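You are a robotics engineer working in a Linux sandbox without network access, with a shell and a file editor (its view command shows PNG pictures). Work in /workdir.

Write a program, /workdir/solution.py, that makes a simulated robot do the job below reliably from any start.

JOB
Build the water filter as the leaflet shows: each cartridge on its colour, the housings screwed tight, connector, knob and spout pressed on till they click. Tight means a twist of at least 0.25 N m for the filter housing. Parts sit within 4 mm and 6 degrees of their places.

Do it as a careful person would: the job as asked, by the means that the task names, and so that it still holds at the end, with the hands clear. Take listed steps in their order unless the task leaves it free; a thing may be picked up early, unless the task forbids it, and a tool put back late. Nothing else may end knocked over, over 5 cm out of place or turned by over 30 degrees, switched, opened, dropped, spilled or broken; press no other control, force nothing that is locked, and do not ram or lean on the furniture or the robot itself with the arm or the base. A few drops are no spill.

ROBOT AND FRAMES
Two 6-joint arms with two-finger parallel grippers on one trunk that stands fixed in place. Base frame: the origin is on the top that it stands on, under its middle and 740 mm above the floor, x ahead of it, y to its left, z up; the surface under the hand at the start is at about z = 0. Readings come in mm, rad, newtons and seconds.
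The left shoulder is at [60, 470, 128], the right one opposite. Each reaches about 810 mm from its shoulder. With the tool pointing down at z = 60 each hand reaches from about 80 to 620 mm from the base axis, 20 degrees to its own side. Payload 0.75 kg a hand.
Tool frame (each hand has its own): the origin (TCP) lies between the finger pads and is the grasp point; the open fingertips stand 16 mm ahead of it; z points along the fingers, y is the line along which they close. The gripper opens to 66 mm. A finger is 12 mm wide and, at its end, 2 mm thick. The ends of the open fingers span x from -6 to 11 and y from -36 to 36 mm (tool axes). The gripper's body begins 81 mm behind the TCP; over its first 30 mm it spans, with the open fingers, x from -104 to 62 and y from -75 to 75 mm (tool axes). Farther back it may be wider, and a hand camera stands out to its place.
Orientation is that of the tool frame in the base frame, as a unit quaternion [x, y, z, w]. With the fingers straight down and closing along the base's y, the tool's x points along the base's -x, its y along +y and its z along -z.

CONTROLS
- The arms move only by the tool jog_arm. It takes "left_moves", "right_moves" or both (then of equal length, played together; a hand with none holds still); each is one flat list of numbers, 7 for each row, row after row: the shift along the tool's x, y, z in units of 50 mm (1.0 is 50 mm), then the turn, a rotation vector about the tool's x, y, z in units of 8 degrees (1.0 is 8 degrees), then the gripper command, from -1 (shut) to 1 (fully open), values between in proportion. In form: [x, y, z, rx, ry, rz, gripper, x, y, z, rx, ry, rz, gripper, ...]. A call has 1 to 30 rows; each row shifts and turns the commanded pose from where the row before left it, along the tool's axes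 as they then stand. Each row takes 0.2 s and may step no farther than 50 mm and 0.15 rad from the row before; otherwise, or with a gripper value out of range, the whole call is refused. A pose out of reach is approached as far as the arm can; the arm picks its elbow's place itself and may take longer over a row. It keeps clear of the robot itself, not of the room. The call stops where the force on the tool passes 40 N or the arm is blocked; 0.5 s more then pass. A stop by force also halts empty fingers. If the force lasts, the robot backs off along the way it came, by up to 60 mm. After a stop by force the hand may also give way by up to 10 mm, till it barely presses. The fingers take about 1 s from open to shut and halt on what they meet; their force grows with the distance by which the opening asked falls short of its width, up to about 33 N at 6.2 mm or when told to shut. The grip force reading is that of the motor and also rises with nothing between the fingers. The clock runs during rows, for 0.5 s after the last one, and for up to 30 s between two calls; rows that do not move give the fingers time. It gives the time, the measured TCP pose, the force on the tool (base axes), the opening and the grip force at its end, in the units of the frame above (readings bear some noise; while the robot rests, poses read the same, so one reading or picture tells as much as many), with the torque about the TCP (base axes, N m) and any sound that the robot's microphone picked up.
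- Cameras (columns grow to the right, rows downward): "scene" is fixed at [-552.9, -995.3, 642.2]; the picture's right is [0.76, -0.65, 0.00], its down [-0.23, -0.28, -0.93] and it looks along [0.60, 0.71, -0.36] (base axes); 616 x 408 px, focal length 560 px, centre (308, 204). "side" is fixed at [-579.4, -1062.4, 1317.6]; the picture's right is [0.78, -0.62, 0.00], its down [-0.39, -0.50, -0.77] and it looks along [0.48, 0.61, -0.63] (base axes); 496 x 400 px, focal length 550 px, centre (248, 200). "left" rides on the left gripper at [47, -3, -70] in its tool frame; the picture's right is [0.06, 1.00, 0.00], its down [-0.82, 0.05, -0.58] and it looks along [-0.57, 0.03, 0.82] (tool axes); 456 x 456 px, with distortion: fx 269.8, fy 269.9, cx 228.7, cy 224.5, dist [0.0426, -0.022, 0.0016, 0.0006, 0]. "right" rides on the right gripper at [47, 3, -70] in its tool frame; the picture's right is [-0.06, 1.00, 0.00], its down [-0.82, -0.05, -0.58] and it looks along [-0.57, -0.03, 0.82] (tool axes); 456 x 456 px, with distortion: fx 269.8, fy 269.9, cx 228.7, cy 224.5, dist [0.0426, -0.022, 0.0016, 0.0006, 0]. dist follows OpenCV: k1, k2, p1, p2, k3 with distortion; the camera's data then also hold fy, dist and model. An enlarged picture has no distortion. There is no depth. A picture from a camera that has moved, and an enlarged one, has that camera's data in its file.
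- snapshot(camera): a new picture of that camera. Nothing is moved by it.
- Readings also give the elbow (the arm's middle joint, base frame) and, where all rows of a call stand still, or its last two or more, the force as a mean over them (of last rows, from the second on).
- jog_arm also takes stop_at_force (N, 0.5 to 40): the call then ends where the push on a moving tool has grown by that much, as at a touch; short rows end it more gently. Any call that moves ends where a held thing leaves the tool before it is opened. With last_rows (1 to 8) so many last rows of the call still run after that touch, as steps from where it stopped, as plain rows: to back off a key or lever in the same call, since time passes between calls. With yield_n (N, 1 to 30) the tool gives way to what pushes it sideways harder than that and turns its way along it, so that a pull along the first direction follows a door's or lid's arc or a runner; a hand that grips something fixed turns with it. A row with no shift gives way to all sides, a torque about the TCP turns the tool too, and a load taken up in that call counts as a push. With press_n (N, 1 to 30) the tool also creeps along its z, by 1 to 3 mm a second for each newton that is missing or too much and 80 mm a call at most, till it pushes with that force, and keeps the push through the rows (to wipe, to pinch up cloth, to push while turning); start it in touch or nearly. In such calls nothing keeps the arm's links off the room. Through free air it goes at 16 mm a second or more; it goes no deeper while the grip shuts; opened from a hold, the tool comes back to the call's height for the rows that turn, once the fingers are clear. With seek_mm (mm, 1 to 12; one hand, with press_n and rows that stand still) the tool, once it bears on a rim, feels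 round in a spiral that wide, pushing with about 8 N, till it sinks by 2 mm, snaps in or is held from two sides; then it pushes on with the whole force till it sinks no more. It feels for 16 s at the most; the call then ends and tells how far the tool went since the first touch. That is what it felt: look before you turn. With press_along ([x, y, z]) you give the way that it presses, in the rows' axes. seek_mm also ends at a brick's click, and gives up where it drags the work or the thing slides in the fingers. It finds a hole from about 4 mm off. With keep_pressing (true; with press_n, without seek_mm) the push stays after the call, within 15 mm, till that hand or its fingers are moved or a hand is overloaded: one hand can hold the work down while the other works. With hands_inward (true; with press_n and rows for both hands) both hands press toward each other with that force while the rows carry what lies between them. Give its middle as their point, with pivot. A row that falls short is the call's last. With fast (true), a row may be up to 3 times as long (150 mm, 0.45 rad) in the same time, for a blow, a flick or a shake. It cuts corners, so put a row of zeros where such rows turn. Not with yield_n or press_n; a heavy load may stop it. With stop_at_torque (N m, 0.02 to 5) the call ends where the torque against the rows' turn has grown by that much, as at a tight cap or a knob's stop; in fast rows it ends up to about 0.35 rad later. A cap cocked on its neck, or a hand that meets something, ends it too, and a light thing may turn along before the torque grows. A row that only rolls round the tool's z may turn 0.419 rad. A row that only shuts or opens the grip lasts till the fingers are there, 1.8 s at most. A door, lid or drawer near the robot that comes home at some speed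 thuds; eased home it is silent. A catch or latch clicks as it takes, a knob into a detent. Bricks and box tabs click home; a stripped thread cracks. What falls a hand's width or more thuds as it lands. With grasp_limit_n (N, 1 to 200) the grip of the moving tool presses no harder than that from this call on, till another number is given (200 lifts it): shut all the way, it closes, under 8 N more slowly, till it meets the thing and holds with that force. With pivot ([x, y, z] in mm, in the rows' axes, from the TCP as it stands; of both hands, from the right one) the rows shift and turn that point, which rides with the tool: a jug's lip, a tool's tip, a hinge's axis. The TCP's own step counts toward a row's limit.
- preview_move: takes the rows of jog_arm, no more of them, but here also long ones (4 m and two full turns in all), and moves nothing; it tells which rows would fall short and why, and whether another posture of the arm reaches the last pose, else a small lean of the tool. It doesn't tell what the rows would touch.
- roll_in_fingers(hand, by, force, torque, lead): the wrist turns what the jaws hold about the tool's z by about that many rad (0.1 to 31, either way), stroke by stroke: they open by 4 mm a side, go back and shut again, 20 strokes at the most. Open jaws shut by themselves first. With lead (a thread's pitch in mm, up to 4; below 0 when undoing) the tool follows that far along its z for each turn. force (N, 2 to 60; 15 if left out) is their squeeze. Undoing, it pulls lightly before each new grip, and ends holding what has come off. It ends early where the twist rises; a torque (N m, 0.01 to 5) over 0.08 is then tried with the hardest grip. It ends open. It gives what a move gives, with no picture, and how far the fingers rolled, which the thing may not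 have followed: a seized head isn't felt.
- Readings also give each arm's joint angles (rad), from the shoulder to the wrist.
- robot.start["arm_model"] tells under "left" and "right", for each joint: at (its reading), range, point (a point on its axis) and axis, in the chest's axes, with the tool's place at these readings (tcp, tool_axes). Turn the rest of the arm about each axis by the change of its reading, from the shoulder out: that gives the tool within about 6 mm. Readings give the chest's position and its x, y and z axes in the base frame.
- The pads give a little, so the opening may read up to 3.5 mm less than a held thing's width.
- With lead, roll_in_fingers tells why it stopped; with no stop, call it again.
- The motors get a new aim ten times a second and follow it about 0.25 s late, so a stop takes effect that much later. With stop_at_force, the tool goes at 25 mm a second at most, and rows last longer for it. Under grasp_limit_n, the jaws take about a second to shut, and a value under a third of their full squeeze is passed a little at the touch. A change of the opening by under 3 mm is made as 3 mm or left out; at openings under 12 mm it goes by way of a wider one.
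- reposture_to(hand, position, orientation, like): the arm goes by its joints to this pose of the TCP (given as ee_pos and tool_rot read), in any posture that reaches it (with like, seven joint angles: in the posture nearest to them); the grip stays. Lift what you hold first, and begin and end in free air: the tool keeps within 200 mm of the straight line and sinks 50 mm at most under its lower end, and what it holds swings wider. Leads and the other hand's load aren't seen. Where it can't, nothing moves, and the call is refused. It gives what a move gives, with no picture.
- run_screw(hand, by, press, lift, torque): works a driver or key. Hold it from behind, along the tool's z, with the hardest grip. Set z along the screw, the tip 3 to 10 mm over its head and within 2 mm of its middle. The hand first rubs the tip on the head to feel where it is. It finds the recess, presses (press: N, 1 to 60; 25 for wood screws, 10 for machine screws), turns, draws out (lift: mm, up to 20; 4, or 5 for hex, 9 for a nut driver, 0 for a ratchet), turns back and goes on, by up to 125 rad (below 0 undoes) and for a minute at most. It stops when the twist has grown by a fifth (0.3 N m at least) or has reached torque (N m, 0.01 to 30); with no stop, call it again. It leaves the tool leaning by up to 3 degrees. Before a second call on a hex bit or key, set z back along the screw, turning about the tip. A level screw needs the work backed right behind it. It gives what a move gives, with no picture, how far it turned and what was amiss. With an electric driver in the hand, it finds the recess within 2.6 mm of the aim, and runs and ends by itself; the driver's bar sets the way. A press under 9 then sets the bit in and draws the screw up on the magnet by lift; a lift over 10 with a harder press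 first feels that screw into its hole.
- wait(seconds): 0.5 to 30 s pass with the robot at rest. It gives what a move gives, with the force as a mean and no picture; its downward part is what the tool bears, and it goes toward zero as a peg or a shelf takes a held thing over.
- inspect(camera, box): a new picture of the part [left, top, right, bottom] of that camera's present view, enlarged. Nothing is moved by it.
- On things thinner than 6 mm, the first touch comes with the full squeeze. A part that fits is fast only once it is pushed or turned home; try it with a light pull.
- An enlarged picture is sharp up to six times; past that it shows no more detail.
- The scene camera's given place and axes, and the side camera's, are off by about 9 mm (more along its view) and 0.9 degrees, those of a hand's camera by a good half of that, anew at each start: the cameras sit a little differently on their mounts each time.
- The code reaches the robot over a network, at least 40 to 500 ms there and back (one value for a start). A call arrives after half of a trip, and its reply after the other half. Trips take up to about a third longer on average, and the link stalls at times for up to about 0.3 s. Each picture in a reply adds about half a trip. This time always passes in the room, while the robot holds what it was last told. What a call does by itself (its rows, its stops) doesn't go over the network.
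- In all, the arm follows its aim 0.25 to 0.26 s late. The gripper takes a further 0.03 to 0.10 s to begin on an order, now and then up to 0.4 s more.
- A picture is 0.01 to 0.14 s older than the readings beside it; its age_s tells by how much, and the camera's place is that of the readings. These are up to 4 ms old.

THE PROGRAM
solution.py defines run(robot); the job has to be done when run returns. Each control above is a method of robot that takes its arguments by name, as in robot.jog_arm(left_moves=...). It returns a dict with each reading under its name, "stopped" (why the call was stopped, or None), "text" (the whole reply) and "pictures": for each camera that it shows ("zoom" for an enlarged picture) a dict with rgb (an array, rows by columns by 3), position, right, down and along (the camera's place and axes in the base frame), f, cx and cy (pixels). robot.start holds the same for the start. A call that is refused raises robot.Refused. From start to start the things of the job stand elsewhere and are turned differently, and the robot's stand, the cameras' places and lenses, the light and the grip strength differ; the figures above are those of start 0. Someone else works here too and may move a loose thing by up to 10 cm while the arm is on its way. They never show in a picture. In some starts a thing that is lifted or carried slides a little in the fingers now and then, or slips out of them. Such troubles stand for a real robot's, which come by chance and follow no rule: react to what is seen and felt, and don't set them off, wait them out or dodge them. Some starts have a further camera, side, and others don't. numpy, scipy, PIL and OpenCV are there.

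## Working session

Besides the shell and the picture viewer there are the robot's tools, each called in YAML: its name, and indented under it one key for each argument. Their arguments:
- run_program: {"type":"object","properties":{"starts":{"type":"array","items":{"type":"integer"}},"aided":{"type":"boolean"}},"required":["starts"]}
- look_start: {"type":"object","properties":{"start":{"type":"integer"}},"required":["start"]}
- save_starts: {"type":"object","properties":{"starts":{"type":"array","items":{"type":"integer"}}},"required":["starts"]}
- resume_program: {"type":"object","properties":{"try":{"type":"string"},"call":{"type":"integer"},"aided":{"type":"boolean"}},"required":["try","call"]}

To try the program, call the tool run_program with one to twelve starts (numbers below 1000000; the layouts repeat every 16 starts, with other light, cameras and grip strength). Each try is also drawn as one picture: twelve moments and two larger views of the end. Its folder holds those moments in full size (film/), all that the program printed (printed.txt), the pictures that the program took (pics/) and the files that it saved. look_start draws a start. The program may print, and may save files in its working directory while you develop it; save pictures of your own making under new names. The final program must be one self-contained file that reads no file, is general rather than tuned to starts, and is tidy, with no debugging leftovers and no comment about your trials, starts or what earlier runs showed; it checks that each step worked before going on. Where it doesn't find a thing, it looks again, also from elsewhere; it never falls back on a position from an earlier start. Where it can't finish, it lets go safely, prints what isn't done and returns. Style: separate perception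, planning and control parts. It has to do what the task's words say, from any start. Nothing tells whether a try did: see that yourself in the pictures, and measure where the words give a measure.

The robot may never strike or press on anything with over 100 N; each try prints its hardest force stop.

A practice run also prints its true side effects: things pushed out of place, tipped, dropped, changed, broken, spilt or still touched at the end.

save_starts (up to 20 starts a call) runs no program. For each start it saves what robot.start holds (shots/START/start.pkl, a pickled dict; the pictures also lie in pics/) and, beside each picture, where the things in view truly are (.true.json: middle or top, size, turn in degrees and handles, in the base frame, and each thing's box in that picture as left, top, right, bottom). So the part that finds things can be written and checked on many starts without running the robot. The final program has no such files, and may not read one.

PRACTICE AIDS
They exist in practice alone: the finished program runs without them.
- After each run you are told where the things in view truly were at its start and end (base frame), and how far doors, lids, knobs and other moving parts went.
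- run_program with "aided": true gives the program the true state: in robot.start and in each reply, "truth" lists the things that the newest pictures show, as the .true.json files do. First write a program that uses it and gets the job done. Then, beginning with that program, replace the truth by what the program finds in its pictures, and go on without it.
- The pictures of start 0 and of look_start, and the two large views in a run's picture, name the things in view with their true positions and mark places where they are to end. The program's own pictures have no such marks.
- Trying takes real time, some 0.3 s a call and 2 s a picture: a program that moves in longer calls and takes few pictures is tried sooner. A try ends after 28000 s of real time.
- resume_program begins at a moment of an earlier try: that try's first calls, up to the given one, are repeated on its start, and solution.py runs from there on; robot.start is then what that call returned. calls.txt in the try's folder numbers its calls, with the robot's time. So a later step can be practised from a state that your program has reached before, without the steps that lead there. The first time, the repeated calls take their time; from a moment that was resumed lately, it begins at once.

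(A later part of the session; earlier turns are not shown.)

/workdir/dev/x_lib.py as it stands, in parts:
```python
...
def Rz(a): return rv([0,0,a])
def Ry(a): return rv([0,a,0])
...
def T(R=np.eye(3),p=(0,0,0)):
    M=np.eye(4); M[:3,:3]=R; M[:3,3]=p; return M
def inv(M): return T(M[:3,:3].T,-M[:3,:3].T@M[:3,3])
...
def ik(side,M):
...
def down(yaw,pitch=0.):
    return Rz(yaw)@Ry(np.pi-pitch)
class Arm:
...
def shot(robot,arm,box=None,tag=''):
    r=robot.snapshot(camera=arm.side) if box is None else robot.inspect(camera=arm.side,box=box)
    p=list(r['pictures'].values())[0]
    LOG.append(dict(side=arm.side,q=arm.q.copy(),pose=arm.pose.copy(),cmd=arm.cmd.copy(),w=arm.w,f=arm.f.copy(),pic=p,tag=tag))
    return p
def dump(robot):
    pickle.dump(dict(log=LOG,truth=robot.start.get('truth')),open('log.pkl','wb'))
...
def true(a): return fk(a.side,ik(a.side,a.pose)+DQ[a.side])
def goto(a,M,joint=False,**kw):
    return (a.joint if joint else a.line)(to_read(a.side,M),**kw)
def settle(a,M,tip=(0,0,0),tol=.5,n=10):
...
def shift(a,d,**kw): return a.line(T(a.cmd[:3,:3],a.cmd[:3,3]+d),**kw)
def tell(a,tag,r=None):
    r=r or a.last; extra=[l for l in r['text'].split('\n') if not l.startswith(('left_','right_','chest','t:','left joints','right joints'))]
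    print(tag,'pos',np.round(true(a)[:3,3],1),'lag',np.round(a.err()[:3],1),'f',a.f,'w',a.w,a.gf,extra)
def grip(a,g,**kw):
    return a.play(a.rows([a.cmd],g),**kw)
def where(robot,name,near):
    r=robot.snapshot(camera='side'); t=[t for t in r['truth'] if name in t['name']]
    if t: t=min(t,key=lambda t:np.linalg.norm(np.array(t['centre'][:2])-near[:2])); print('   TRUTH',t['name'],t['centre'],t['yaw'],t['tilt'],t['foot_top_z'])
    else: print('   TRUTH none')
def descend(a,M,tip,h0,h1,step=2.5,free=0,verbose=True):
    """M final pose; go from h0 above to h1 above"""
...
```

```bash
cd /workdir; cat dev/x_fit.py; cat /tmp/mont.py /tmp/show /tmp/lastrun
```

```text
from scipy import ndimage
WHITE=(200,200,200); TABLE=(105,105,105); BLACK=(25,25,25); GREEN=(45,125,55); YELLOW=(190,145,15); BLUE=(25,70,170); RED=(170,55,35); WOOD=(150,110,60); CHROME=(np.nan,)*3
def unit(v): return v/np.maximum(np.linalg.norm(v,axis=-1,keepdims=True),1e-12)
def apply(M,X): return np.asarray(X,float)@M[:3,:3].T+M[:3,3]
def tube(r,z0,z1,colour,hole=0.,at=(0,0),rims=True):
    return dict(frame=T(p=[at[0],at[1],(z0+z1)/2]),half=np.array([r,r,(z1-z0)/2]),r=r,hole=hole,colour=colour,rims=rims)
def block(lo,hi,colour):
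    lo,hi=np.array(lo,float),np.array(hi,float)
    return dict(frame=T(p=(lo+hi)/2),half=(hi-lo)/2,r=1e4,hole=0.,colour=colour,rims=True)
def placed(solids,M): return [dict(s,frame=M@s['frame']) for s in solids]
def cast(solids,o,d):
    F=np.array([s['frame'] for s in solids]); half=np.array([s['half'] for s in solids])[:,None]
    r=np.array([[s['r'],s['hole']] for s in solids])
    ol=np.einsum('mj,mjk->mk',o-F[:,:3,3],F[:,:3,:3])[:,None]; dl=d@F[:,:3,:3]
    dl=np.where(np.abs(dl)<1e-9,1e-9,dl)
    mid=-ol/dl; w=half/np.abs(dl)
    t0=(mid-w).max(2); t1=(mid+w).min(2)
    a=dl[...,0]**2+dl[...,1]**2; m=-(ol[...,0]*dl[...,0]+ol[...,1]*dl[...,1])/a
    gap=(ol[...,0]**2+ol[...,1]**2)/a-m*m
    wo=r[:,:1]**2/a-gap; wi=r[:,1:]**2/a-gap
    so=np.sqrt(np.maximum(wo,0)); si=np.sqrt(np.maximum(wi,0))
    t0=np.maximum(t0,m-so); t1=np.minimum(t1,m+so)
    t0=np.where(np.abs(t0-m)<si,m+si,t0)
    t0=np.where((t0<t1)&(t0>0),t0,np.inf)
    k=t0.argmin(0); t=t0[k,np.arange(len(d))]
    return t,np.where(np.isfinite(t),k,-1)
class View:
    def __init__(s,p,pose=None):
        s.pose=T(np.c_[p['right'],p['down'],p['along']],p['position']) if pose is None else pose
        u,_,vt=np.linalg.svd(s.pose[:3,:3]); s.pose[:3,:3]=u@vt
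        s.f=np.array([p['f'],p.get('fy',p['f'])]); s.c=np.array([p['cx'],p['cy']])-.5; s.dist=np.array(p.get('dist',np.zeros(5)))
        s.rgb=p['rgb']; s.img=cv2.GaussianBlur(p['rgb'].astype(np.float32),(0,0),.7); s.img*=np.float32(190/np.percentile(s.img.mean(2),95)); s.size=np.array(s.rgb.shape[1::-1])
    def pix(s,C):
        x=C[...,:2]/np.maximum(C[...,2:],1e-3); x=np.clip(x,-1.3,1.3)
        k1,k2,p1,p2,_=s.dist; r2=(x**2).sum(-1,keepdims=True); xy=x[...,:1]*x[...,1:]
        xd=x*(1+k1*r2+k2*r2*r2)+2*xy*[p1,p2]+(r2+2*x*x)*[p2,p1]
        return xd*s.f+s.c
    def inside(s,uv,m=2): return ((uv>=m)&(uv<=s.size-1-m)).all(-1)
    def sample(s,uv,img=None):
        u=uv.reshape(-1,uv.shape[-2],2).astype(np.float32)
        return cv2.remap(s.img if img is None else img,u[...,0],u[...,1],cv2.INTER_LINEAR,borderMode=cv2.BORDER_REPLICATE).reshape(uv.shape[:-1]+(-1,))
def outline(s,step):
    """edge points and tangents, camera frame"""
    F=s['frame']; o=-F[:3,3]@F[:3,:3]; h=s['half']; P=[];D=[]
    def line(a,b):
        n=max(1,int(np.linalg.norm(b-a)/step)); k=(np.arange(n)[:,None]+.5)/n
        P.append(a+(b-a)*k); D.append(np.tile(unit(b-a),(n,1)))
    if s['r']>1e3:
        for ax in range(3):
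            for i,j in((1,1),(1,-1),(-1,1),(-1,-1)):
                line(h*np.roll([-1,i,j],ax),h*np.roll([1,i,j],ax))
    else:
        for r in (s['r'],s['hole']):
            if r and s['rims']:
                n=max(8,int(2*np.pi*r/step)); a=np.arange(n)*2*np.pi/n
                for z in(-h[2],h[2]):
                    P.append(np.c_[r*np.cos(a),r*np.sin(a),np.full(n,z)]); D.append(np.c_[-np.sin(a),np.cos(a),0*a])
        d=np.hypot(o[0],o[1])
        if d>s['r']:
            for sg in(1,-1):
                a=np.arctan2(o[1],o[0])+sg*np.arccos(s['r']/d); c=np.array([s['r']*np.cos(a),s['r']*np.sin(a),0])
                line(c-[0,0,h[2]],c+[0,0,h[2]])
    if not P: return np.zeros((0,3)),np.zeros((0,3))
    return apply(F,np.vstack(P)),np.vstack(D)@F[:3,:3].T
def edges(view,solids,others,spacing=5.):
    """solids, others in camera frame"""
    o=np.zeros(3); P=[];D=[];K=[]
    for k,s in enumerate(solids):
        p,d=outline(s,spacing*max(np.linalg.norm(s['frame'][:3,3]),40)/view.f[0]); P.append(p);D.append(d);K.append(np.full(len(p),k))
    P=np.vstack(P);D=np.vstack(D);K=np.concatenate(K)
    ok=(P[:,2]>20)&view.inside(view.pix(P),3); P,D,K=P[ok],D[ok],K[ok]
    if len(P)==0: return None
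    dist=np.linalg.norm(P,axis=1); side=unit(np.cross(P,D))*(dist/view.f[0])[:,None]
    al=solids+others; col=np.array([s['colour'] for s in al]+[TABLE],float)
    t,k=cast(al,o,unit(np.vstack([P,P+.2*side,P-.2*side]))); t=t.reshape(3,-1);k=k.reshape(3,-1)
    con=col[k[1]]-col[k[2]]
    ok=(t[0]>dist-.3)&(np.abs(np.minimum(t[1],t[2])-dist)<8)&((k[1]==K)|(k[2]==K))&(k[1]!=k[2])&~(np.linalg.norm(con,axis=1)<30)
    P,D,K,side,con=P[ok],D[ok],K[ok],side[ok],con[ok]
    uv=view.pix(P); tg=unit(view.pix(P+.1*D)-uv); n=np.c_[-tg[:,1],tg[:,0]]
    n*=np.sign(((view.pix(P+side)-uv)*n).sum(1))[:,None]
    return dict(P=P,uv=uv,n=n,con=con,K=K)
def profile(view,E,reach):
    o=np.arange(-reach-1,reach+1.01,.5)
    c=view.sample(E['uv'][:,None]+o[:,None]*E['n'][:,None]); g=c[:,4:]-c[:,:-4]
    free=np.isnan(E['con'][:,0])
    r=np.where(free[:,None],np.linalg.norm(g,axis=2),np.einsum('nkc,nc->nk',g,unit(np.nan_to_num(E['con']))))
    return o[2:-2],r
def match(view,E,reach):
    o,r=profile(view,E,reach)
    peak=np.zeros_like(r,bool); peak[:,1:-1]=(r[:,1:-1]>=r[:,:-2])&(r[:,1:-1]>r[:,2:])
    sc=np.where(peak,np.sqrt(np.maximum(r,0))*np.exp(-.5*(o/reach)**2),0); j=np.clip(sc.argmax(1),1,len(o)-2); i=np.arange(len(r))
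    a,b,c=r[i,j-1],r[i,j],r[i,j+1]
    off=o[j]+.25*np.clip((a-c)/np.minimum(a-2*b+c,-1e-6),-1,1)
    return off,np.where(sc[i,j]>0,np.clip((b-5)/20,0,1),0)
def jac(view,E,centre):
    P=E['P']; J=np.stack([((view.pix(P+.01*e)-E['uv'])*E['n']).sum(1)/.01 for e in np.eye(3)],1)
    return np.c_[J,np.cross(P-centre,J)]
def fit(view,solids,M,others=(),reaches=(12,8,5,3,2,2)):
    for reach in reaches:
        E=edges(view,placed(solids,M),list(others))
        if E is None or len(E['P'])<20: return None
        off,w=match(view,E,reach); c=M[:3,3]; J=jac(view,E,c); x=np.zeros(6)
        for sc in(reach,reach/2,reach/3,reach/4):
            W=w/(1+((off-J@x)/sc)**2)**2
            H=(J.T*W)@J+np.diag([1/25]*3+[1/.1**2]*3)*reach; x=np.linalg.solve(H,(J.T*W)@off)
        M0=M; R=rv(x[3:]); M=T(R@M[:3,:3],c+x[:3])
    res=off-J@x
    return dict(M=M,M0=M0,E=E,off=off,res=res,w=w,J=J,W=W,score=np.mean(w*(np.abs(res)<1)),H=H)
def coarse(view,solids,M,others=(),span=50):
    best=(-1,None)
    g=[cv2.GaussianBlur(view.img,(0,0),2.)]; gx=cv2.Sobel(g[0],-1,1,0)/8; gy=cv2.Sobel(g[0],-1,0,1)/8
    nrm=np.sqrt((gx**2+gy**2).sum(2,keepdims=True))+4; G=np.dstack([gx/nrm,gy/nrm])
    E=edges(view,placed(solids,M),list(others),9)
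    if E is None or len(E['P'])<20: return M
    ok=~np.isnan(E['con'][:,0]); P=E['P'][ok]; cn=unit(E['con'][ok]); V=np.c_[cn*E['n'][ok,:1],cn*E['n'][ok,1:]]
    a=np.arange(-span,span+1,3)/270
    Rs=Rot.from_rotvec([[i,j,k] for i in a for j in a for k in(-.08,-.04,0,.04,.08)]).as_matrix()
    uv=view.pix(np.einsum('rij,nj->rni',Rs,P)); ins=view.inside(uv); u=np.clip(np.round(uv).astype(int),0,455)
    sc=((G[u[...,1],u[...,0]]*V).sum(2)*ins).sum(1)
    return T(Rs[sc.argmax()])@M
def draw(view,f,scale=1):
    im=cv2.resize(view.rgb,None,fx=scale,fy=scale,interpolation=cv2.INTER_CUBIC)
    if f:
        for u,r,w in zip(f['E']['uv'],f['res'],f['w']):
            cv2.circle(im,tuple(np.int32(((u+.5)*scale-.5)*16)),14,(0,255,0) if abs(r)<1 and w>.3 else (255,0,255),-1,cv2.LINE_AA,4)
    return im
def grid(ims,n,name='/tmp/m.png'):
    ims=list(ims); ims+=[0*ims[0]]*(-len(ims)%n)
    cv2.imwrite(name,np.vstack([np.hstack(ims[i:i+n]) for i in range(0,len(ims),n)])[...,::-1])

def rod(r,a,b,colour,rims=False):
    a,b=np.array(a,float),np.array(b,float); z=unit(b-a); x=unit(np.cross(z,[.31,.57,.76]))
    return dict(frame=T(np.c_[x,np.cross(z,x),z],(a+b)/2),half=np.array([r,r,np.linalg.norm(b-a)/2]),r=r,hole=0.,colour=colour,rims=rims)
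def dshape(S,S2,E,M):
    P=np.zeros_like(E['P'])
    for k in np.unique(E['K']):
        i=E['K']==k; a,b=S[k],S2[k]; l=apply(inv(M@a['frame']),E['P'][i])
        if a['r']>1e3: l=l*b['half']/a['half']
        else:
            rho=np.hypot(l[:,0],l[:,1]); sc=np.where(np.abs(rho-a['r'])<=np.abs(rho-a['hole']),b['r']/a['r'],b['hole']/max(a['hole'],1e-9))
            l=l*np.c_[sc,sc,np.full(len(l),b['half'][2]/a['half'][2])]
        P[i]=apply(M@b['frame'],l)
    return P
def bundle(model,G,views,Ms,fixed=(),rounds=(4,3,2,2),others=None,intr=False):
    G=dict(G); keys=[k for k in G if k not in fixed]
    for reach in rounds:
        S=model(G); S2=[model({**G,k:G[k]+.01}) for k in keys]; n=len(keys); A=np.eye(n)*1.; b=np.zeros(n); sc=[]; fs=[]
        for i,v in enumerate(views):
            f=fit(v,S,Ms[i],others[i] if others else (),(reach,reach)); fs.append(f)
            if f is None: continue
            sc.append(f['score']); E=f['E']; Mo=f['M0']; Ms[i]=f['M']
            Jg=np.stack([((v.pix(dshape(S,s2,E,Mo))-E['uv'])*E['n']).sum(1)/.01 for s2 in S2],1)
            W=f['w']/(1+(f['res']/(reach/2))**2)**2; J=f['J']; Hi=np.linalg.inv((J.T*W)@J+1e-3*np.eye(6)); X=(J.T*W)@Jg
            A+=(Jg.T*W)@Jg-X.T@Hi@X; b+=(Jg.T*W)@f['res']-X.T@Hi@((J.T*W)@f['res'])
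        d=np.linalg.solve(A,b)
        for k,x in zip(keys,d): G[k]+=x
        print(round(np.mean(sc),3),{k:round(float(v),2) for k,v in G.items()})
    return G,Ms,fs
import sys
from PIL import Image
out=sys.argv[1]; n=int(sys.argv[2]); fs=sys.argv[3:]
ims=[Image.open(f).convert('RGB') for f in fs]
w=max(i.size[0] for i in ims);h=max(i.size[1] for i in ims)
M=Image.new('RGB',(n*w,((len(ims)+n-1)//n)*h))
for k,im in enumerate(ims): M.paste(im,((k%n)*w,(k//n)*h))
M.save(out)
#!/bin/bash
cd ${3:-$(/tmp/lastrun)}; python3 /tmp/mont.py /tmp/m.png ${1:-5} $(ls pics/*.png | grep -v -e 000_ -e side -e scene| tail -${2:-20}); python3 -c "
from PIL import Image
i=Image.open('/tmp/m.png'); s=min(1,1500/i.width); i.resize((int(i.width*s),int(i.height*s)),Image.LANCZOS).save('/tmp/m.png')"
#!/bin/bash
ls -d /workdir/runs/* | sort | tail -1
```

```bash
cd /workdir; cat dev/e6.py; cat dev/t_geo2.py; cat dev/t_err2.py; ls shots/0 shots/0/pics; python3 - <<'E'
import json,glob
for f in sorted(glob.glob('shots/0/**/*.true.json',recursive=True)):
    print(f); 
    d=json.load(open(f))
    for t in (d if isinstance(d,list) else d.get('things',d)): print('  ',t)
    break
E
```

```text
def run(robot):
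    A=Arm(robot,'left'); rng=np.random.default_rng(1)
    def er(M): return M[:3,3]-A.pose[:3,3]
    def rel(e,M):
        a=np.arctan2(M[1,3]-470,M[0,3]-60); return np.round(Rz(-a)@e,1).tolist()
    for k in range(4):
        M=T(down(rng.uniform(-1,0),rng.uniform(0,.5)),[rng.uniform(250,400),rng.uniform(200,400),170])
        A.joint(T(p=[0,0,60])@M); A.line(M); log=[]
        for i in range(7):
            e=er(M); log.append(rel(e,M)); shift(A,e)
        print('I  ',log)
        A.joint(T(p=[0,0,60])@M); A.line(T(p=[0,0,14])@M); log=[]
        for i in range(7):
            e=er(M); log.append(rel(e,M)); shift(A,[e[0],e[1],-2])
        print('D  ',log)
        off=np.zeros(3); log=[]
        for i in range(5):
            P=T(p=off)@M
            A.play(A.rows([T(p=d)@P for d in([0,8,25],[0,8,25],[0,0,20],[0,0,13],[0,0,8],[0,0,4],[0,0,0])])); e=er(M); log.append(rel(e,M)); off+=e
        print('ILC',log)
        off=np.zeros(3); log=[]
        for i in range(5):
            P=T(p=off)@M; q=ik('left',P); b=np.array([5,14,16,8,8,6])*1e-3
            A.play(A.rows([fk('left',q+s*b) for s in(1.3,-1.1,.9,-.7,.5,-.3,0)])); e=er(M); log.append(rel(e,M)); off+=e
        print('DIT',log)
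__name__='x'; exec(open('t_geo1.py').read())
G=dict(slab=32,ex=190,ey=50,rr=6,rb=5.6,x0=-105,dx=85,cr=24.3,ch=19.6,cz=48,fz=30.5,pr=6,pz=53.6,gx=-167,gr=11,gh=5.3,gz=47,sx=166,sy=20,sr=10,sh=5.5,sz=50,kx=135,ky=-24,kr=10,kz=37,mr=3.5,mz=51)
def base(G):
    g=type('G',(),G); S=[]
    for z,r in((g.slab-g.rr,g.rr),(g.rb,g.rb)):
        x,y=g.ex-r,g.ey-r; c=[(-x,-y,z),(x,-y,z),(x,y,z),(-x,y,z)]
        S+=[rod(r,c[i],c[i-1],WHITE) for i in range(4)]
    S+=[dict(block([-g.ex+1.5,-g.ey+1.5,2],[g.ex-1.5,g.ey-1.5,g.slab-2],WHITE)),block([-g.ex+4,-g.ey+4,2],[g.ex-4,g.ey-4,g.slab],WHITE)]
    for i,c in enumerate((YELLOW,BLACK,BLUE)):
        at=(g.x0+i*g.dx,0); dk=tuple(np.array(c)*.3+40)
        S+=[tube(g.cr,g.slab,g.cz,WHITE,g.ch,at),tube(g.ch+.1,g.slab,g.cz-.02,dk,g.ch-.01,at,False),tube(g.ch,g.slab,g.slab+.5,dk,0,at,False),tube(g.pr,g.slab,g.pz,c,0,at)]
    S+=[tube(g.gr,g.slab,g.gz,GREEN,0,(g.gx,0)),tube(g.gh,g.slab,g.gz+.01,BLACK,0,(g.gx,0)),tube(g.sr,g.slab,g.sz,CHROME,0,(g.sx,g.sy)),tube(g.sh,g.slab,g.sz+.01,CHROME,0,(g.sx,g.sy)),tube(g.kr,g.slab,g.kz,BLACK,0,(g.kx,g.ky)),tube(g.mr,g.kz,g.mz,CHROME,0,(g.kx,g.ky))]
    return S
V=pickle.load(open('/tmp/V2.pkl','rb'))
views=[View(l['pic']) for r,l,B,M,H in V]; Ms=[M for *_,M,H in V]
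G,Ms,fs=bundle(base,G,views,Ms,fixed=('ex','fz'),rounds=(3,3,2,2,2,2))
pickle.dump([(r,l,B,f['M'],f['H']) for (r,l,B,_,_),f in zip(V,fs)],open('/tmp/V2.pkl','wb'))
grid([draw(views[i],fs[i],2)[:500] for i in (1,40,90,121)],2)
exec(open('x_lib.py').read()); exec(open('x_fit.py').read())
from scipy.optimize import least_squares
V=pickle.load(open('/tmp/V2.pkl','rb'))
def ex(x): return T(rv(x[3:6]),x[:3])
def lg(M): return np.r_[M[:3,3],logr(M[:3,:3])]
def frames(side,q):
    R0=Rz(q[0]); e=SH[side]+R0@Ry(q[1]+A1)@[0,0,L1]; R=R0@Ry(q[1]+q[2]); w=e+R@[0,0,L2]; R4=R@Rz(q[3]); R5=R4@Ry(q[4])
    return [SH[side],SH[side],e,w,w,w],[np.array([0,0,1.]),R0[:,1],R0[:,1],R[:,2],R4[:,1],R5[:,2]],e,w,R5@Rz(q[5])
def grav(side,q):
    P,A,e,w,R=frames(side,q); g=np.array([0,0,-9.81e-3])
    ms=[(1,(SH[side]+e)/2,.8),(2,(e+w)/2,.8),(5,w+R@[-5,0,90],.8)]
    return np.array([sum(np.cross(c-P[j],m*g)@A[j] for k,c,m in ms if k>=j) for j in range(6)])
for run in('007_start3','007_start19','007_start6'):
  for side in('right','left'):
    Dt=[(l,B,M,H) for r,l,B,M,H in V if r==run and l['side']==side]
    vs=[View(l['pic']).pose for l,*_ in Dt]; X=inv(Dt[0][0]['pose'])@vs[0]
    X=cam_of(side,np.eye(4))
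    qs=[ik(side,v@inv(X)) for v in vs]; gs=[grav(side,q) for q in qs]
    sg=[np.sign(ik(side,l['cmd'])-l['q']) for l,*_ in Dt]
    mv=[np.sign(Dt[i][0]['q']-Dt[max(i-1,0)][0]['q']) for i in range(len(Dt))]
    for mode in(0,1,2,3):
      def res(x,full=False):
        out=[]
        for (l,B,M,H),q,g,s,m in zip(Dt,qs,gs,sg,mv):
            dq=x[:6]+(mode>0)*x[15:21]*g+(mode==2)*x[21:27]*m+(mode==3)*(x[21:27]*np.sin(q)+x[27:33]*np.cos(q))
            C=fk(side,q+dq)@ex(x[6:12])@X; Mp=inv(C)@B@T(Rz(x[14]),[x[12],x[13],0])
            d=np.r_[Mp[:3,3]-M[:3,3],logr(Mp[:3,:3]@M[:3,:3].T)]
            if full: out.append(lg(inv(C@inv(X))@B@T(Rz(x[14]),[x[12],x[13],0])@inv(M)@inv(X)))
            else:
                Cv=np.linalg.inv(H)*4+np.diag([.2**2]*3+[.001**2]*3); out.append(np.linalg.solve(np.linalg.cholesky(Cv),d))
        if full: return np.array(out)
        return np.r_[np.concatenate(out),x/np.r_[[.1]*6,[5]*3,[.01]*3,.4,.4,.005,[.02]*6,[.02]*12]]
      o=least_squares(res,np.zeros(33),loss='soft_l1'); x=o.x; e=res(x,True)
      print(run,side,mode,'cost %.0f'%o.cost,'med',np.round(np.median(np.abs(e),0)*[1,1,1,57,57,57],2),'dq',np.round(np.degrees(x[:6]),1),'cam',np.round(x[6:9],1),np.round(np.degrees(x[9:12]),1),'k',np.round(np.degrees(x[15:21]),2),np.round(np.degrees(x[21:27]),2) if mode>1 else '')
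shots/0:
pics
start.pkl

shots/0/pics:
000_left.json
000_left.png
000_left.true.json
000_right.json
000_right.png
000_right.true.json
000_scene.json
000_scene.png
000_scene.true.json
000_side.json
000_side.png
000_side.true.json
shots/0/pics/000_left.true.json
   {'name': 'filter base', 'centre': [147.0, 206.0, 29.0], 'size': [380.0, 100.0, 58.0], 'yaw': 28.0, 'tilt': 0, 'foot_top_z': [0.0, 58.0], 'box': [-4, -7, 161, 106]}
   {'name': 'sealing ring', 'centre': [269.0, 399.0, 17.0], 'size': [59.0, 59.0, 5.0], 'yaw': -91.0, 'tilt': 0, 'foot_top_z': [14.0, 19.0], 'box': [190, 7, 248, 78]}
   {'name': 'sediment cartridge', 'centre': [238.0, 536.0, 48.0], 'size': [36.0, 36.0, 95.0], 'yaw': 106.0, 'tilt': 0, 'foot_top_z': [0.0, 95.0], 'box': [335, -8, 429, 48]}
   {'name': 'sealing ring', 'centre': [359.0, 397.0, 17.0], 'size': [59.0, 59.0, 5.0], 'yaw': -91.0, 'tilt': 0, 'foot_top_z': [14.0, 19.0], 'box': [189, 106, 238, 157]}
   {'name': 'carbon cartridge', 'centre': [190.0, 375.0, 48.0], 'size': [36.0, 36.0, 95.0], 'yaw': -101.0, 'tilt': 0, 'foot_top_z': [0.0, 95.0]}
   {'name': 'sealing ring', 'centre': [449.0, 395.0, 17.0], 'size': [59.0, 59.0, 5.0], 'yaw': -91.0, 'tilt': 0, 'foot_top_z': [14.0, 19.0], 'box': [188, 177, 230, 214]}
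   {'name': 'mineral cartridge', 'centre': [499.0, 523.0, 48.0], 'size': [36.0, 36.0, 95.0], 'yaw': 85.0, 'tilt': 0, 'foot_top_z': [0.0, 95.0], 'box': [275, 212, 315, 272]}
   {'name': 'filter housing', 'centre': [141.0, -276.0, 28.0], 'size': [56.0, 56.0, 102.0], 'yaw': 56.0, 'tilt': 90, 'foot_top_z': [0.0, 56.0]}
   {'name': 'filter housing', 'centre': [233.0, 10.0, 28.0], 'size': [56.0, 56.0, 102.0], 'yaw': 174.0, 'tilt': 90, 'foot_top_z': [0.0, 56.0]}
   {'name': 'filter housing', 'centre': [308.0, -140.0, 28.0], 'size': [56.0, 56.0, 102.0], 'yaw': 174.0, 'tilt': 90, 'foot_top_z': [0.0, 56.0]}
   {'name': 'hose connector', 'centre': [466.0, 70.0, 10.0], 'size': [19.0, 19.0, 50.0], 'yaw': 80.0, 'tilt': 90, 'foot_top_z': [0.0, 19.0]}
   {'name': 'flow knob', 'centre': [130.0, -153.0, 11.0], 'size': [28.0, 28.0, 21.0], 'yaw': -31.0, 'tilt': 0, 'foot_top_z': [0.0, 21.0]}
   {'name': 'filter spout', 'centre': [430.0, -269.0, 85.0], 'size': [18.0, 85.0, 159.0], 'yaw': -19.0, 'tilt': 3, 'foot_top_z': [4.0, 167.0]}
   {'name': 'valve shroud', 'centre': [370.0, -495.0, 14.0], 'size': [39.0, 39.0, 27.0], 'yaw': -90.0, 'tilt': 0, 'foot_top_z': [0.0, 27.0]}
   {'name': 'valve shroud', 'centre': [370.0, -400.0, 14.0], 'size': [39.0, 39.0, 27.0], 'yaw': -90.0, 'tilt': 0, 'foot_top_z': [0.0, 27.0]}
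   {'name': 'blue cross handle', 'centre': [265.0, -505.0, 14.0], 'size': [57.0, 57.0, 27.0], 'yaw': -30.0, 'tilt': 0, 'foot_top_z': [0.0, 27.0]}
```

View /workdir/start0/pics/000_side.png

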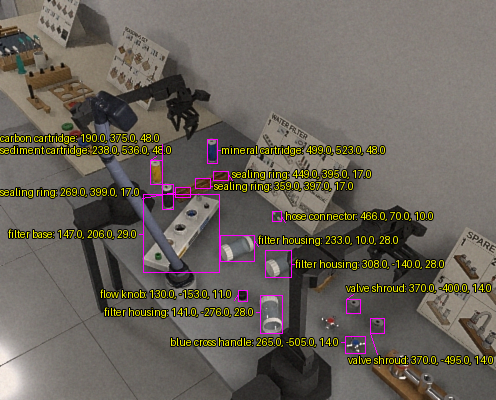

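View /workdir/start0/pics/000_scene.png

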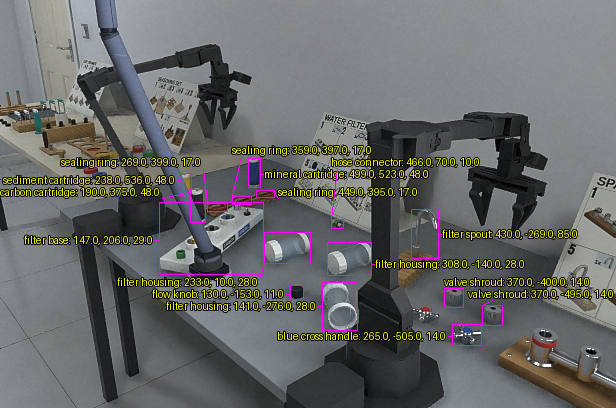

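```bash
cd /workdir; cat > dev/t_lay.py <<'E'
import json,glob,numpy as np,pickle
ALL={}
for s in range(16):
    d={}
    for f in sorted(glob.glob(f'/workdir/shots/{s}/pics/*.true.json')):
        x=json.load(open(f))
        for t in (x if isinstance(x,list) else x['things']): d[(t['name'],tuple(t['centre']))]=t
    ALL[s]=list(d.values())
if __name__=='__main__':
  for s in range(16):
    st=pickle.load(open(f'/workdir/shots/{s}/start.pkl','rb'))
    print(s,'L',np.round(st['left_ee_pos']),'R',np.round(st['right_ee_pos']),list(st['pictures']))
    ab={'filter base':'BASE','sealing ring':'r','filter housing':'H','hose connector':'con','flow knob':'knob','filter spout':'spout','sediment cartridge':'cY','carbon cartridge':'cK','mineral cartridge':'cB'}
    print('   ',' '.join(f"{ab[t['name']]}({t['centre'][0]:.0f},{t['centre'][1]:.0f}"+(f",{t['yaw']:.0f}" if ab[t['name']] in('BASE','H','con','spout') else '')+(f",t{t['tilt']}" if ab[t['name']] in('H','con') and t['tilt']!=90 else '')+")" for t in sorted(ALL[s],key=lambda t:t['name']) if t['name'] in ab))
    print('    other:',' '.join(f"{t['name']}({t['centre'][0]:.0f},{t['centre'][1]:.0f})" for t in ALL[s] if t['name'] not in ab))
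E
python3 dev/t_lay.py
```

```text
0 L [294. 398. 277.] R [ 396. -470.  203.] ['scene', 'right', 'left', 'side']
    cK(190,375) BASE(147,206,28) H(141,-276,56) H(233,10,174) H(308,-140,174) spout(430,-269,-19) knob(130,-153) con(466,70,80) cB(499,523) r(269,399) r(359,397) r(449,395) cY(238,536)
    other: valve shroud(370,-495) valve shroud(370,-400) blue cross handle(265,-505)
1 L [287.  27. 258.] R [ 341. -241.  231.] ['scene', 'right', 'left', 'side']
    cK(199,410) BASE(295,-50,-90) H(411,-209,127) H(100,-170,165) H(513,-409,-176) spout(384,-392,-25) knob(155,-328) con(260,-320,161) cB(162,17) r(172,287) r(259,264) r(345,240) cY(437,168)
    other: spout holder(355,-363) filter leaflet(589,6) ribbed board(259,264)
2 L [338. 388. 269.] R [ 396. -469.  204.] ['scene', 'right', 'left', 'side']
    cK(136,337) BASE(305,135,-91) H(90,-292,-5) H(252,-118,179) H(441,132,58) spout(356,-307,-37) knob(114,-72) con(456,-20,131) cB(295,511) r(254,406) r(344,404) r(434,403) cY(433,301)
    other: valve shroud(370,-495) valve shroud(370,-400) blue cross handle(265,-505)
3 L [298. 189. 250.] R [342. -85. 229.] ['scene', 'right', 'left', 'side']
    cK(131,250) BASE(295,50,-90) H(233,-371,-117) H(446,-166,78) H(430,106,121) spout(504,-369,-41) knob(457,-64) con(209,-84,137) cB(446,275) r(184,354) r(274,350) r(364,345) cY(458,473)
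    other: ribbed board(274,350) filter leaflet(609,50) spout holder(483,-333)
4 L [339.  98. 258.] R [ 302. -183.  255.] ['scene', 'right', 'left', 'side']
    cK(373,195) BASE(229,16,-92) H(227,-268,-24) H(243,-390,167) H(79,-208,142) spout(421,-422,-45) knob(325,-129) con(325,-49,-135) cB(347,105) r(139,297) r(229,296) r(319,296) cY(285,429)
    other: filter leaflet(559,-51) spout holder(403,-385) ribbed board(229,296)
5 L [362. 293. 258.] R [288. -34. 274.] ['scene', 'right', 'left', 'side']
    cK(460,81) BASE(238,85,48) H(247,-386,-150) H(384,-185,20) H(190,-168,-96) spout(322,-324,-30) knob(468,-380) con(460,-311,-59) cB(148,316) r(261,341) r(351,328) r(440,316) cY(210,469)
    other: ribbed board(351,328) spout holder(295,-292) filter leaflet(611,48)
6 L [311. 168. 230.] R [ 336. -108.  230.] ['scene', 'right', 'left', 'side']
    cK(306,398) BASE(312,49,-94) H(106,-252,-17) H(141,-47,-105) H(428,-298,29) spout(319,-308,-35) knob(431,37) con(353,-232,2) cB(374,435) r(269,300) r(359,299) r(449,298) cY(180,370)
    other: ribbed board(359,299) spout holder(295,-274) filter leaflet(606,91)
7 L [301. 186. 288.] R [284. -51. 254.] ['scene', 'right', 'left', 'side']
    cK(325,453) BASE(277,73,-91) H(392,-128,56) H(385,61,-81) H(529,-133,171) spout(379,-327,-34) knob(191,-323) con(372,-202,150) cB(239,400) r(219,319) r(309,323) r(399,326) cY(426,185)
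    other: ribbed board(309,323) filter leaflet(579,163) spout holder(354,-294)
8 L [343.  80. 252.] R [ 314. -160.  230.] ['scene', 'right', 'left', 'side']
    cK(334,339) BASE(275,-35,-90) H(230,-432,90) H(431,-211,156) H(428,-73,154) spout(478,-480,-57) knob(123,-238) con(186,-201,-97) cB(462,37) r(315,235) r(404,232) r(494,230) cY(369,24)
    other: ribbed board(404,232) filter leaflet(613,-38) spout holder(468,-440)
9 L [312. 166. 275.] R [344. -75. 228.] ['scene', 'right', 'left', 'side']
    cK(418,423) BASE(211,67,-121) H(387,-414,156) H(201,-201,132) H(164,-336,130) spout(384,-317,-22) knob(444,-29) con(491,-270,76) cB(293,453) r(226,325) r(316,332) r(406,340) cY(528,416)
    other: filter leaflet(594,25) spout holder(353,-290) ribbed board(316,332)
10 L [300. 292. 343.] R [348. -57. 228.] ['scene', 'right', 'left', 'side']
    cK(586,433) BASE(283,106,-85) H(274,-211,100) H(450,-45,-145) H(447,68,100) spout(491,-248,-24) knob(87,-191) con(178,-82,112) cB(66,217) r(251,359) r(341,356) r(431,353) cY(306,529)
    other: spout holder(461,-219) filter leaflet(609,100) ribbed board(341,356)
11 L [363. 352. 307.] R [288. -10. 228.] ['scene', 'right', 'left', 'side']
    cK(243,506) BASE(372,157,80) H(207,-228,-13) H(209,-90,122) H(332,-118,147) spout(404,-296,-33) knob(177,118) con(137,-266,-141) cB(171,609) r(231,420) r(321,414) r(411,407) cY(524,461)
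    other: ribbed board(321,414) spout holder(378,-263) filter leaflet(605,143)
12 L [320. 456. 346.] R [ 395. -470.  203.] ['scene', 'right', 'left', 'side']
    cK(195,539) BASE(127,200,23) H(201,-14,-76,t0) H(517,-124,83) H(393,116,-176) spout(355,-88,-41) knob(92,29) con(160,-58,21) cB(182,399) r(279,456) r(369,453) r(459,449) cY(444,588)
    other: valve shroud(320,-445) valve shroud(320,-350) red cross handle(215,-355)
13 L [346. 235. 263.] R [340. -95. 229.] ['scene', 'right', 'left', 'side']
    cK(246,420) BASE(278,-19,-87) H(468,-291,-134) H(105,-306,20) H(116,-138,179) spout(327,-325,-19) knob(232,-443) con(380,-94,-149) cB(167,377) r(159,254) r(248,244) r(338,234) cY(397,448)
    other: ribbed board(248,244) filter leaflet(559,42) spout holder(295,-299)
14 L [312. 164. 230.] R [ 328. -131.  229.] ['scene', 'right', 'left', 'side']
    cK(474,366) BASE(153,-58,96) H(311,-256,-76) H(430,-130,-7) H(335,-38,144) spout(478,-469,-11) knob(387,-212) con(401,-398,-110) cB(312,415) r(166,224) r(252,252) r(337,280) cY(363,104)
    other: ribbed board(252,252) filter leaflet(609,-39) spout holder(443,-448)
15 L [312. 166. 230.] R [ 333. -117.  229.] ['scene', 'right', 'left', 'side']
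    cK(545,422) BASE(183,61,92) H(53,-208,-158) H(273,-271,-36) H(96,-317,-19) spout(422,-285,-39) knob(331,-115) con(495,-215,145) cB(379,127) r(195,366) r(283,350) r(372,334) cY(343,201)
    other: spout holder(400,-249) ribbed board(283,350) filter leaflet(602,128)
```

```bash
cd /workdir; cat dev/e5.py; cat solution.py | tail -60; cat runs/012_start3/calls.txt | tail -5; ls runs/012_start3
```

```text
def run(robot):
    L=Arm(robot,'left'); R=Arm(robot,'right')
    goto(R,T(down(0),[300,-400,250]),True)
    for ring,y,off in (((184,354),155,0),((274,350),70,1.5),((364,345),-15,-2.5)):
        G=T(down(0),[0,27,14.5])
        M=T(Rz(np.radians(-3)),[*ring,14])@G; goto(L,T(p=[0,0,100])@M,True,grip=opening(24))
        descend(L,M,(0,0,11),10,.5,3,3,False)
        grip(L,-1); tell(L,'shut'); shift(L,[0,0,90]); tell(L,'up')
        P=T(Rz(-1.),[295+off,y,50])@G; goto(L,T(p=[0,0,50])@P,True); descend(L,P,(0,-27,12),8,3,1.5,free=2,verbose=False); shot(robot,L); tell(L,'low')
        grip(L,opening(14)); shift(L,[0,0,60]); shot(robot,L); where(robot,'ring',[295,y])
    for c,y in(((458,473),155),((131,250),70)):
        M=T(down(-.5),[*c,88]); goto(L,T(p=[0,0,100])@M,True,grip=1); descend(L,M,(0,0,0),15,1,5,8,False)
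        grip(L,-1); tell(L,'shut'); shift(L,[0,0,130])
        P=T(down(-1.,0),[295,y,88+34]); goto(L,T(p=[0,0,35])@P,True); descend(L,P,(0,0,88),28,0,free=24,verbose=False)
        grip(L,1); shift(L,[0,0,40]); where(robot,'cartr',[295,y])
    a=np.radians(121); H=T(Rz(a)@Ry(np.pi/2),[430,106,28])@T(p=[0,0,-51]); G=T(down(0,np.pi/4),[0,0,80]); M=H@G
    print(ik('left',M))
    goto(L,T(p=[0,0,130])@M,True); goto(L,M@T(p=[0,0,-60])); settle(L,M@T(p=[0,0,-60]),tol=1.5); shot(robot,L); goto(L,M,step=15); settle(L,M,tol=1.5); shot(robot,L)
    grip(L,-1); tell(L,'shut'); shift(L,[0,0,190]); shot(robot,L)
    P=T(Rz(-.75),[295,155,39])@G@T(Rz(np.pi)); P=T(Rz(-1.3),[295,155,39])@G; 
    print(ik('left',P))
    goto(L,T(p=[0,0,110])@P,True); shot(robot,L); tip=inv(G)[:3,3]
    descend(L,P,tip,95,30,8,free=10,verbose=False); shot(robot,L); descend(L,P,tip,18,-5,2.5,free=12); shot(robot,L)
    grip(L,1); L.line(L.cmd@T(p=[0,0,-60])); shot(robot,L);  where(robot,'housing',[295,155]); shift(L,[0,0,60])
    dump(robot)
    return (a.joint if joint else a.line)(to_read(a.side,M),**kw)
def settle(a,M,tip=(0,0,0),tol=.5,n=10):
    tip=np.r_[tip,1]; log=[]
    for k in range(n):
        C=true(a); e=(M@tip-C@tip)[:3]; w=logr(M[:3,:3]@C[:3,:3].T); log.append(np.round(e,1).tolist()+[round(np.degrees(np.linalg.norm(w)),1)])
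        if np.hypot(e[0],e[1])<tol and abs(e[2])<1.5 and np.linalg.norm(w)<.015: break
        if np.linalg.norm(w)<.006: w*=0
        p=(a.cmd@tip)[:3]; R=rv(.7*w)@a.cmd[:3,:3]
        a.line(T(R,p+e-R@tip[:3]))
    print('settle',len(log),log if len(log)<3 else [log[0],log[-1]])
def shift(a,d,**kw): return a.line(T(a.cmd[:3,:3],a.cmd[:3,3]+d),**kw)
def tell(a,tag,r=None):
    r=r or a.last; extra=[l for l in r['text'].split('\n') if not l.startswith(('left_','right_','chest','t:','left joints','right joints'))]
    print(tag,'pos',np.round(true(a)[:3,3],1),'lag',np.round(a.err()[:3],1),'f',a.f,'w',a.w,a.gf,extra)
def grip(a,g,**kw):
    return a.play(a.rows([a.cmd],g),**kw)
def where(robot,name,near):
    r=robot.snapshot(camera='side'); t=[t for t in r['truth'] if name in t['name']]
    if t: t=min(t,key=lambda t:np.linalg.norm(np.array(t['centre'][:2])-near[:2])); print('   TRUTH',t['name'],t['centre'],t['yaw'],t['tilt'],t['foot_top_z'])
    else: print('   TRUTH none')
def descend(a,M,tip,h0,h1,step=2.5,free=0,verbose=True):
    """M final pose; go from h0 above to h1 above"""
    tip=np.r_[tip,1]; goto(a,T(p=[0,0,h0+12])@M); base=(a.cmd@tip)[:3].copy(); log=[]
    for k in range(40):
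        C=true(a); e=(M@tip-C@tip)[:3]; h=-e[2]; w=logr(M[:3,:3]@C[:3,:3].T); p=(a.cmd@tip)[:3]
        log.append('(%.1f %.1f h%.1f fz%.0f fxy%.0f)'%(e[0],e[1],h,a.f[2],np.hypot(*a.f[:2])))
        if h<h1 or a.f[2]>14 or a.last['stopped']: break
        d=np.r_[.7*e[:2]*(h>free),-step if h<h0+3 else -5]
        if free<h<free+5 and np.hypot(*e[:2])>.9: d[2]=0
        p=p+d; p[:2]=base[:2]+np.clip(p[:2]-base[:2],-6,6)
        R=rv(.5*w*(np.linalg.norm(w)>.008)*(h>free))@a.cmd[:3,:3]
        a.line(T(R,p-R@tip[:3]))
        if 'sound' in a.last['text'] or 'click' in a.last['text']: tell(a,'SOUND')
    print('descend',' '.join(log if verbose else log[-1:]))
def opening(w): return w/33-1
def run(robot):
    L=Arm(robot,'left'); R=Arm(robot,'right')
    goto(R,T(down(0),[300,-400,250]),True)
    for ring,y,off in (((184,354),155,0),((274,350),70,1.5),((364,345),-15,-2.5)):
        G=T(down(0),[0,27,14.5])
        M=T(Rz(np.radians(-3)),[*ring,14])@G; goto(L,T(p=[0,0,100])@M,True,grip=opening(24))
        descend(L,M,(0,0,11),10,.5,3,3,False)
        grip(L,-1); tell(L,'shut'); shift(L,[0,0,90]); tell(L,'up')
        P=T(Rz(-1.),[295+off,y,50])@G; goto(L,T(p=[0,0,50])@P,True); descend(L,P,(0,-27,12),8,3,1.5,free=2,verbose=False); shot(robot,L); tell(L,'low')
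        grip(L,opening(14)); shift(L,[0,0,60]); shot(robot,L); where(robot,'ring',[295,y])
    for c,y in(((458,473),155),((131,250),70)):
        M=T(down(-.5),[*c,88]); goto(L,T(p=[0,0,100])@M,True,grip=1); descend(L,M,(0,0,0),15,1,5,8,False)
        grip(L,-1); tell(L,'shut'); shift(L,[0,0,130])
        P=T(down(-1.,0),[295,y,88+34]); goto(L,T(p=[0,0,35])@P,True); descend(L,P,(0,0,88),28,0,free=24,verbose=False)
        grip(L,1); shift(L,[0,0,40]); where(robot,'cartr',[295,y])
    a=np.radians(121); H=T(Rz(a)@Ry(np.pi/2),[430,106,28])@T(p=[0,0,-51]); G=T(down(0,np.pi/4),[0,0,80]); M=H@G
    print(ik('left',M))
    goto(L,T(p=[0,0,130])@M,True); goto(L,M@T(p=[0,0,-60])); settle(L,M@T(p=[0,0,-60]),tol=1.5); shot(robot,L); goto(L,M,step=15); settle(L,M,tol=1.5); shot(robot,L)
    grip(L,-1); tell(L,'shut'); shift(L,[0,0,190]); shot(robot,L)
    P=T(Rz(-.75),[295,155,39])@G@T(Rz(np.pi)); P=T(Rz(-1.3),[295,155,39])@G; 
    print(ik('left',P))
    goto(L,T(p=[0,0,110])@P,True); shot(robot,L); tip=inv(G)[:3,3]
    descend(L,P,tip,95,30,8,free=10,verbose=False); shot(robot,L); descend(L,P,tip,18,-5,2.5,free=12); shot(robot,L)
    grip(L,1); L.line(L.cmd@T(p=[0,0,-60])); shot(robot,L);  where(robot,'housing',[295,155]); shift(L,[0,0,60])
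    dump(robot)
214 227.0 s jog_arm
215 228.1 s jog_arm
216 228.4 s snapshot
217 228.7 s snapshot
218 229.9 s jog_arm
calls.txt
film
film.png
log.pkl
pics
printed.txt
solution.py
```

```bash
cd /workdir; cat > dev/e7.py <<'E'
def run(robot):
    L=Arm(robot,'left'); R=Arm(robot,'right')
    goto(L,T(down(0),[300,450,250]),True)
    a=np.radians(78); H=T(Rz(a)@Ry(np.pi/2),[446,-166,28])@T(p=[0,0,-51]); G=T(down(0,np.pi/4),[0,0,80]); M=H@G
    print(ik('right',M))
    goto(R,T(p=[0,0,130])@M,True); goto(R,M@T(p=[0,0,-60])); settle(R,M@T(p=[0,0,-60]),tol=1.5); shot(robot,R); goto(R,M,step=15); settle(R,M,tol=1.5); shot(robot,R)
    grip(R,-1); tell(R,'shut'); shift(R,[0,0,190]); shot(robot,R)
    P=T(Rz(1.1),[295,-15,39])@G
    print(ik('right',P))
    goto(R,T(p=[0,0,110])@P,True); shot(robot,R); tip=inv(G)[:3,3]
    descend(R,P,tip,95,30,8,free=10,verbose=False); shot(robot,R); where(robot,'housing',[295,-15])
    descend(R,P,tip,18,3,2.5,free=12); shot(robot,R); where(robot,'housing',[295,-15])
    dump(robot)
E
cat dev/x_lib.py dev/e7.py > solution.py
```

```text
(no output)
```

run_program:
  starts: [3]
  aided: true

```text
start 3: the program crashed; ended at 2 s after 1 calls; force stops 0; side effects: none; picture: runs/013_start3/film.png
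truly, at the start (base frame, mm): filter base middle [295.0, 50.0, 29.0], turned -90.0 degrees; sealing ring middle [184.0, 354.0, 17.0], turned -93.0 degrees; sediment cartridge middle [458.0, 473.0, 48.0], turned 139.0 degrees; sealing ring middle [274.0, 350.0, 17.0], turned -93.0 degrees; carbon cartridge middle [131.0, 250.0, 48.0], turned 101.0 degrees; sealing ring middle [364.0, 345.0, 17.0], turned -93.0 degrees; mineral cartridge middle [446.0, 275.0, 48.0], turned 49.0 degrees; filter housing middle [233.0, -371.0, 28.0], turned -117.0 degrees; filter housing middle [446.0, -166.0, 28.0], turned 78.0 degrees; filter housing middle [430.0, 106.0, 28.0], turned 121.0 degrees; hose connector middle [209.0, -84.0, 10.0], turned 137.0 degrees; flow knob middle [457.0, -64.0, 11.0], turned -126.0 degrees; filter spout middle [504.0, -369.0, 85.0], turned -41.0 degrees; ribbed board middle [274.0, 350.0, 7.0], turned -93.0 degrees; filter leaflet middle [609.0, 50.0, 133.0], turned -90.0 degrees; spout holder middle [483.0, -333.0, 13.0], turned -101.0 degrees
truly, at the end (base frame, mm): filter base middle [295.0, 50.0, 29.0], turned -90.0 degrees; sealing ring middle [184.0, 354.0, 17.0], turned -93.0 degrees; sediment cartridge middle [458.0, 473.0, 48.0], turned 139.0 degrees; sealing ring middle [274.0, 350.0, 17.0], turned -93.0 degrees; carbon cartridge middle [131.0, 250.0, 48.0], turned 101.0 degrees; sealing ring middle [364.0, 345.0, 17.0], turned -93.0 degrees; mineral cartridge middle [446.0, 275.0, 48.0], turned 49.0 degrees; filter housing middle [233.0, -371.0, 28.0], turned -117.0 degrees; filter housing middle [446.0, -166.0, 28.0], turned 78.0 degrees; filter housing middle [430.0, 106.0, 28.0], turned 121.0 degrees; hose connector middle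 [209.0, -84.0, 10.0], turned 137.0 degrees; flow knob middle [457.0, -64.0, 11.0], turned -126.0 degrees; filter spout middle [504.0, -369.0, 85.0], turned -41.0 degrees; ribbed board middle [274.0, 350.0, 7.0], turned -93.0 degrees; filter leaflet middle [609.0, 50.0, 133.0], turned -90.0 degrees; spout holder middle [483.0, -333.0, 13.0], turned -101.0 degrees
None
Traceback (most recent call last):
  File "solution.py", line 134, in run
    goto(R,T(p=[0,0,130])@M,True); goto(R,M@T(p=[0,0,-60])); settle(R,M@T(p=[0,0,-60]),tol=1.5); shot(robot,R); goto(R,M,step=15); settle(R,M,tol=1.5); shot(robot,R)
    ~~~~^^^^^^^^^^^^^^^^^^^^^^^^^
  File "solution.py", line 94, in goto
    return (a.joint if joint else a.line)(to_read(a.side,M),**kw)
                                          ~~~~~~~^^^^^^^^^^
  File "solution.py", line 91, in to_read
    def to_read(side,M): return fk(side,ik(side,M)-DQ[side])
                                        ~~~~~~~~~~^~~~~~~~~
TypeError: unsupported operand type(s) for -: 'NoneType' and 'float'
```

```bash
cd /workdir; cat > dev/e7.py <<'E'
def run(robot):
    L=Arm(robot,'left'); R=Arm(robot,'right')
    goto(R,T(down(0),[300,-400,250]),True)
    a=np.radians(121); H=T(Rz(a)@Ry(np.pi/2),[430,106,28])@T(p=[0,0,-51]); G=T(down(0,np.pi/4),[0,0,80]); M=H@G
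    goto(L,T(p=[0,0,130])@M,True); goto(L,M@T(p=[0,0,-60])); settle(L,M@T(p=[0,0,-60]),tol=1.5); goto(L,M,step=15); settle(L,M,tol=1.5)
    grip(L,-1); tell(L,'shut'); shift(L,[0,0,190]); shot(robot,L)
    P=T(Rz(-1.3),[295,155,39])@G
    goto(L,T(p=[0,0,110])@P,True); tip=inv(G)[:3,3]
    descend(L,P,tip,95,30,8,free=10,verbose=False); shot(robot,L); where(robot,'housing',[295,155])
    descend(L,P,tip,24,14,2.5,free=12); shot(robot,L); where(robot,'housing',[295,155])
    robot.inspect(camera='scene',box=[200,150,400,300])
    dump(robot)
E
cat dev/x_lib.py dev/e7.py > solution.py
```

```text
(no output)
```

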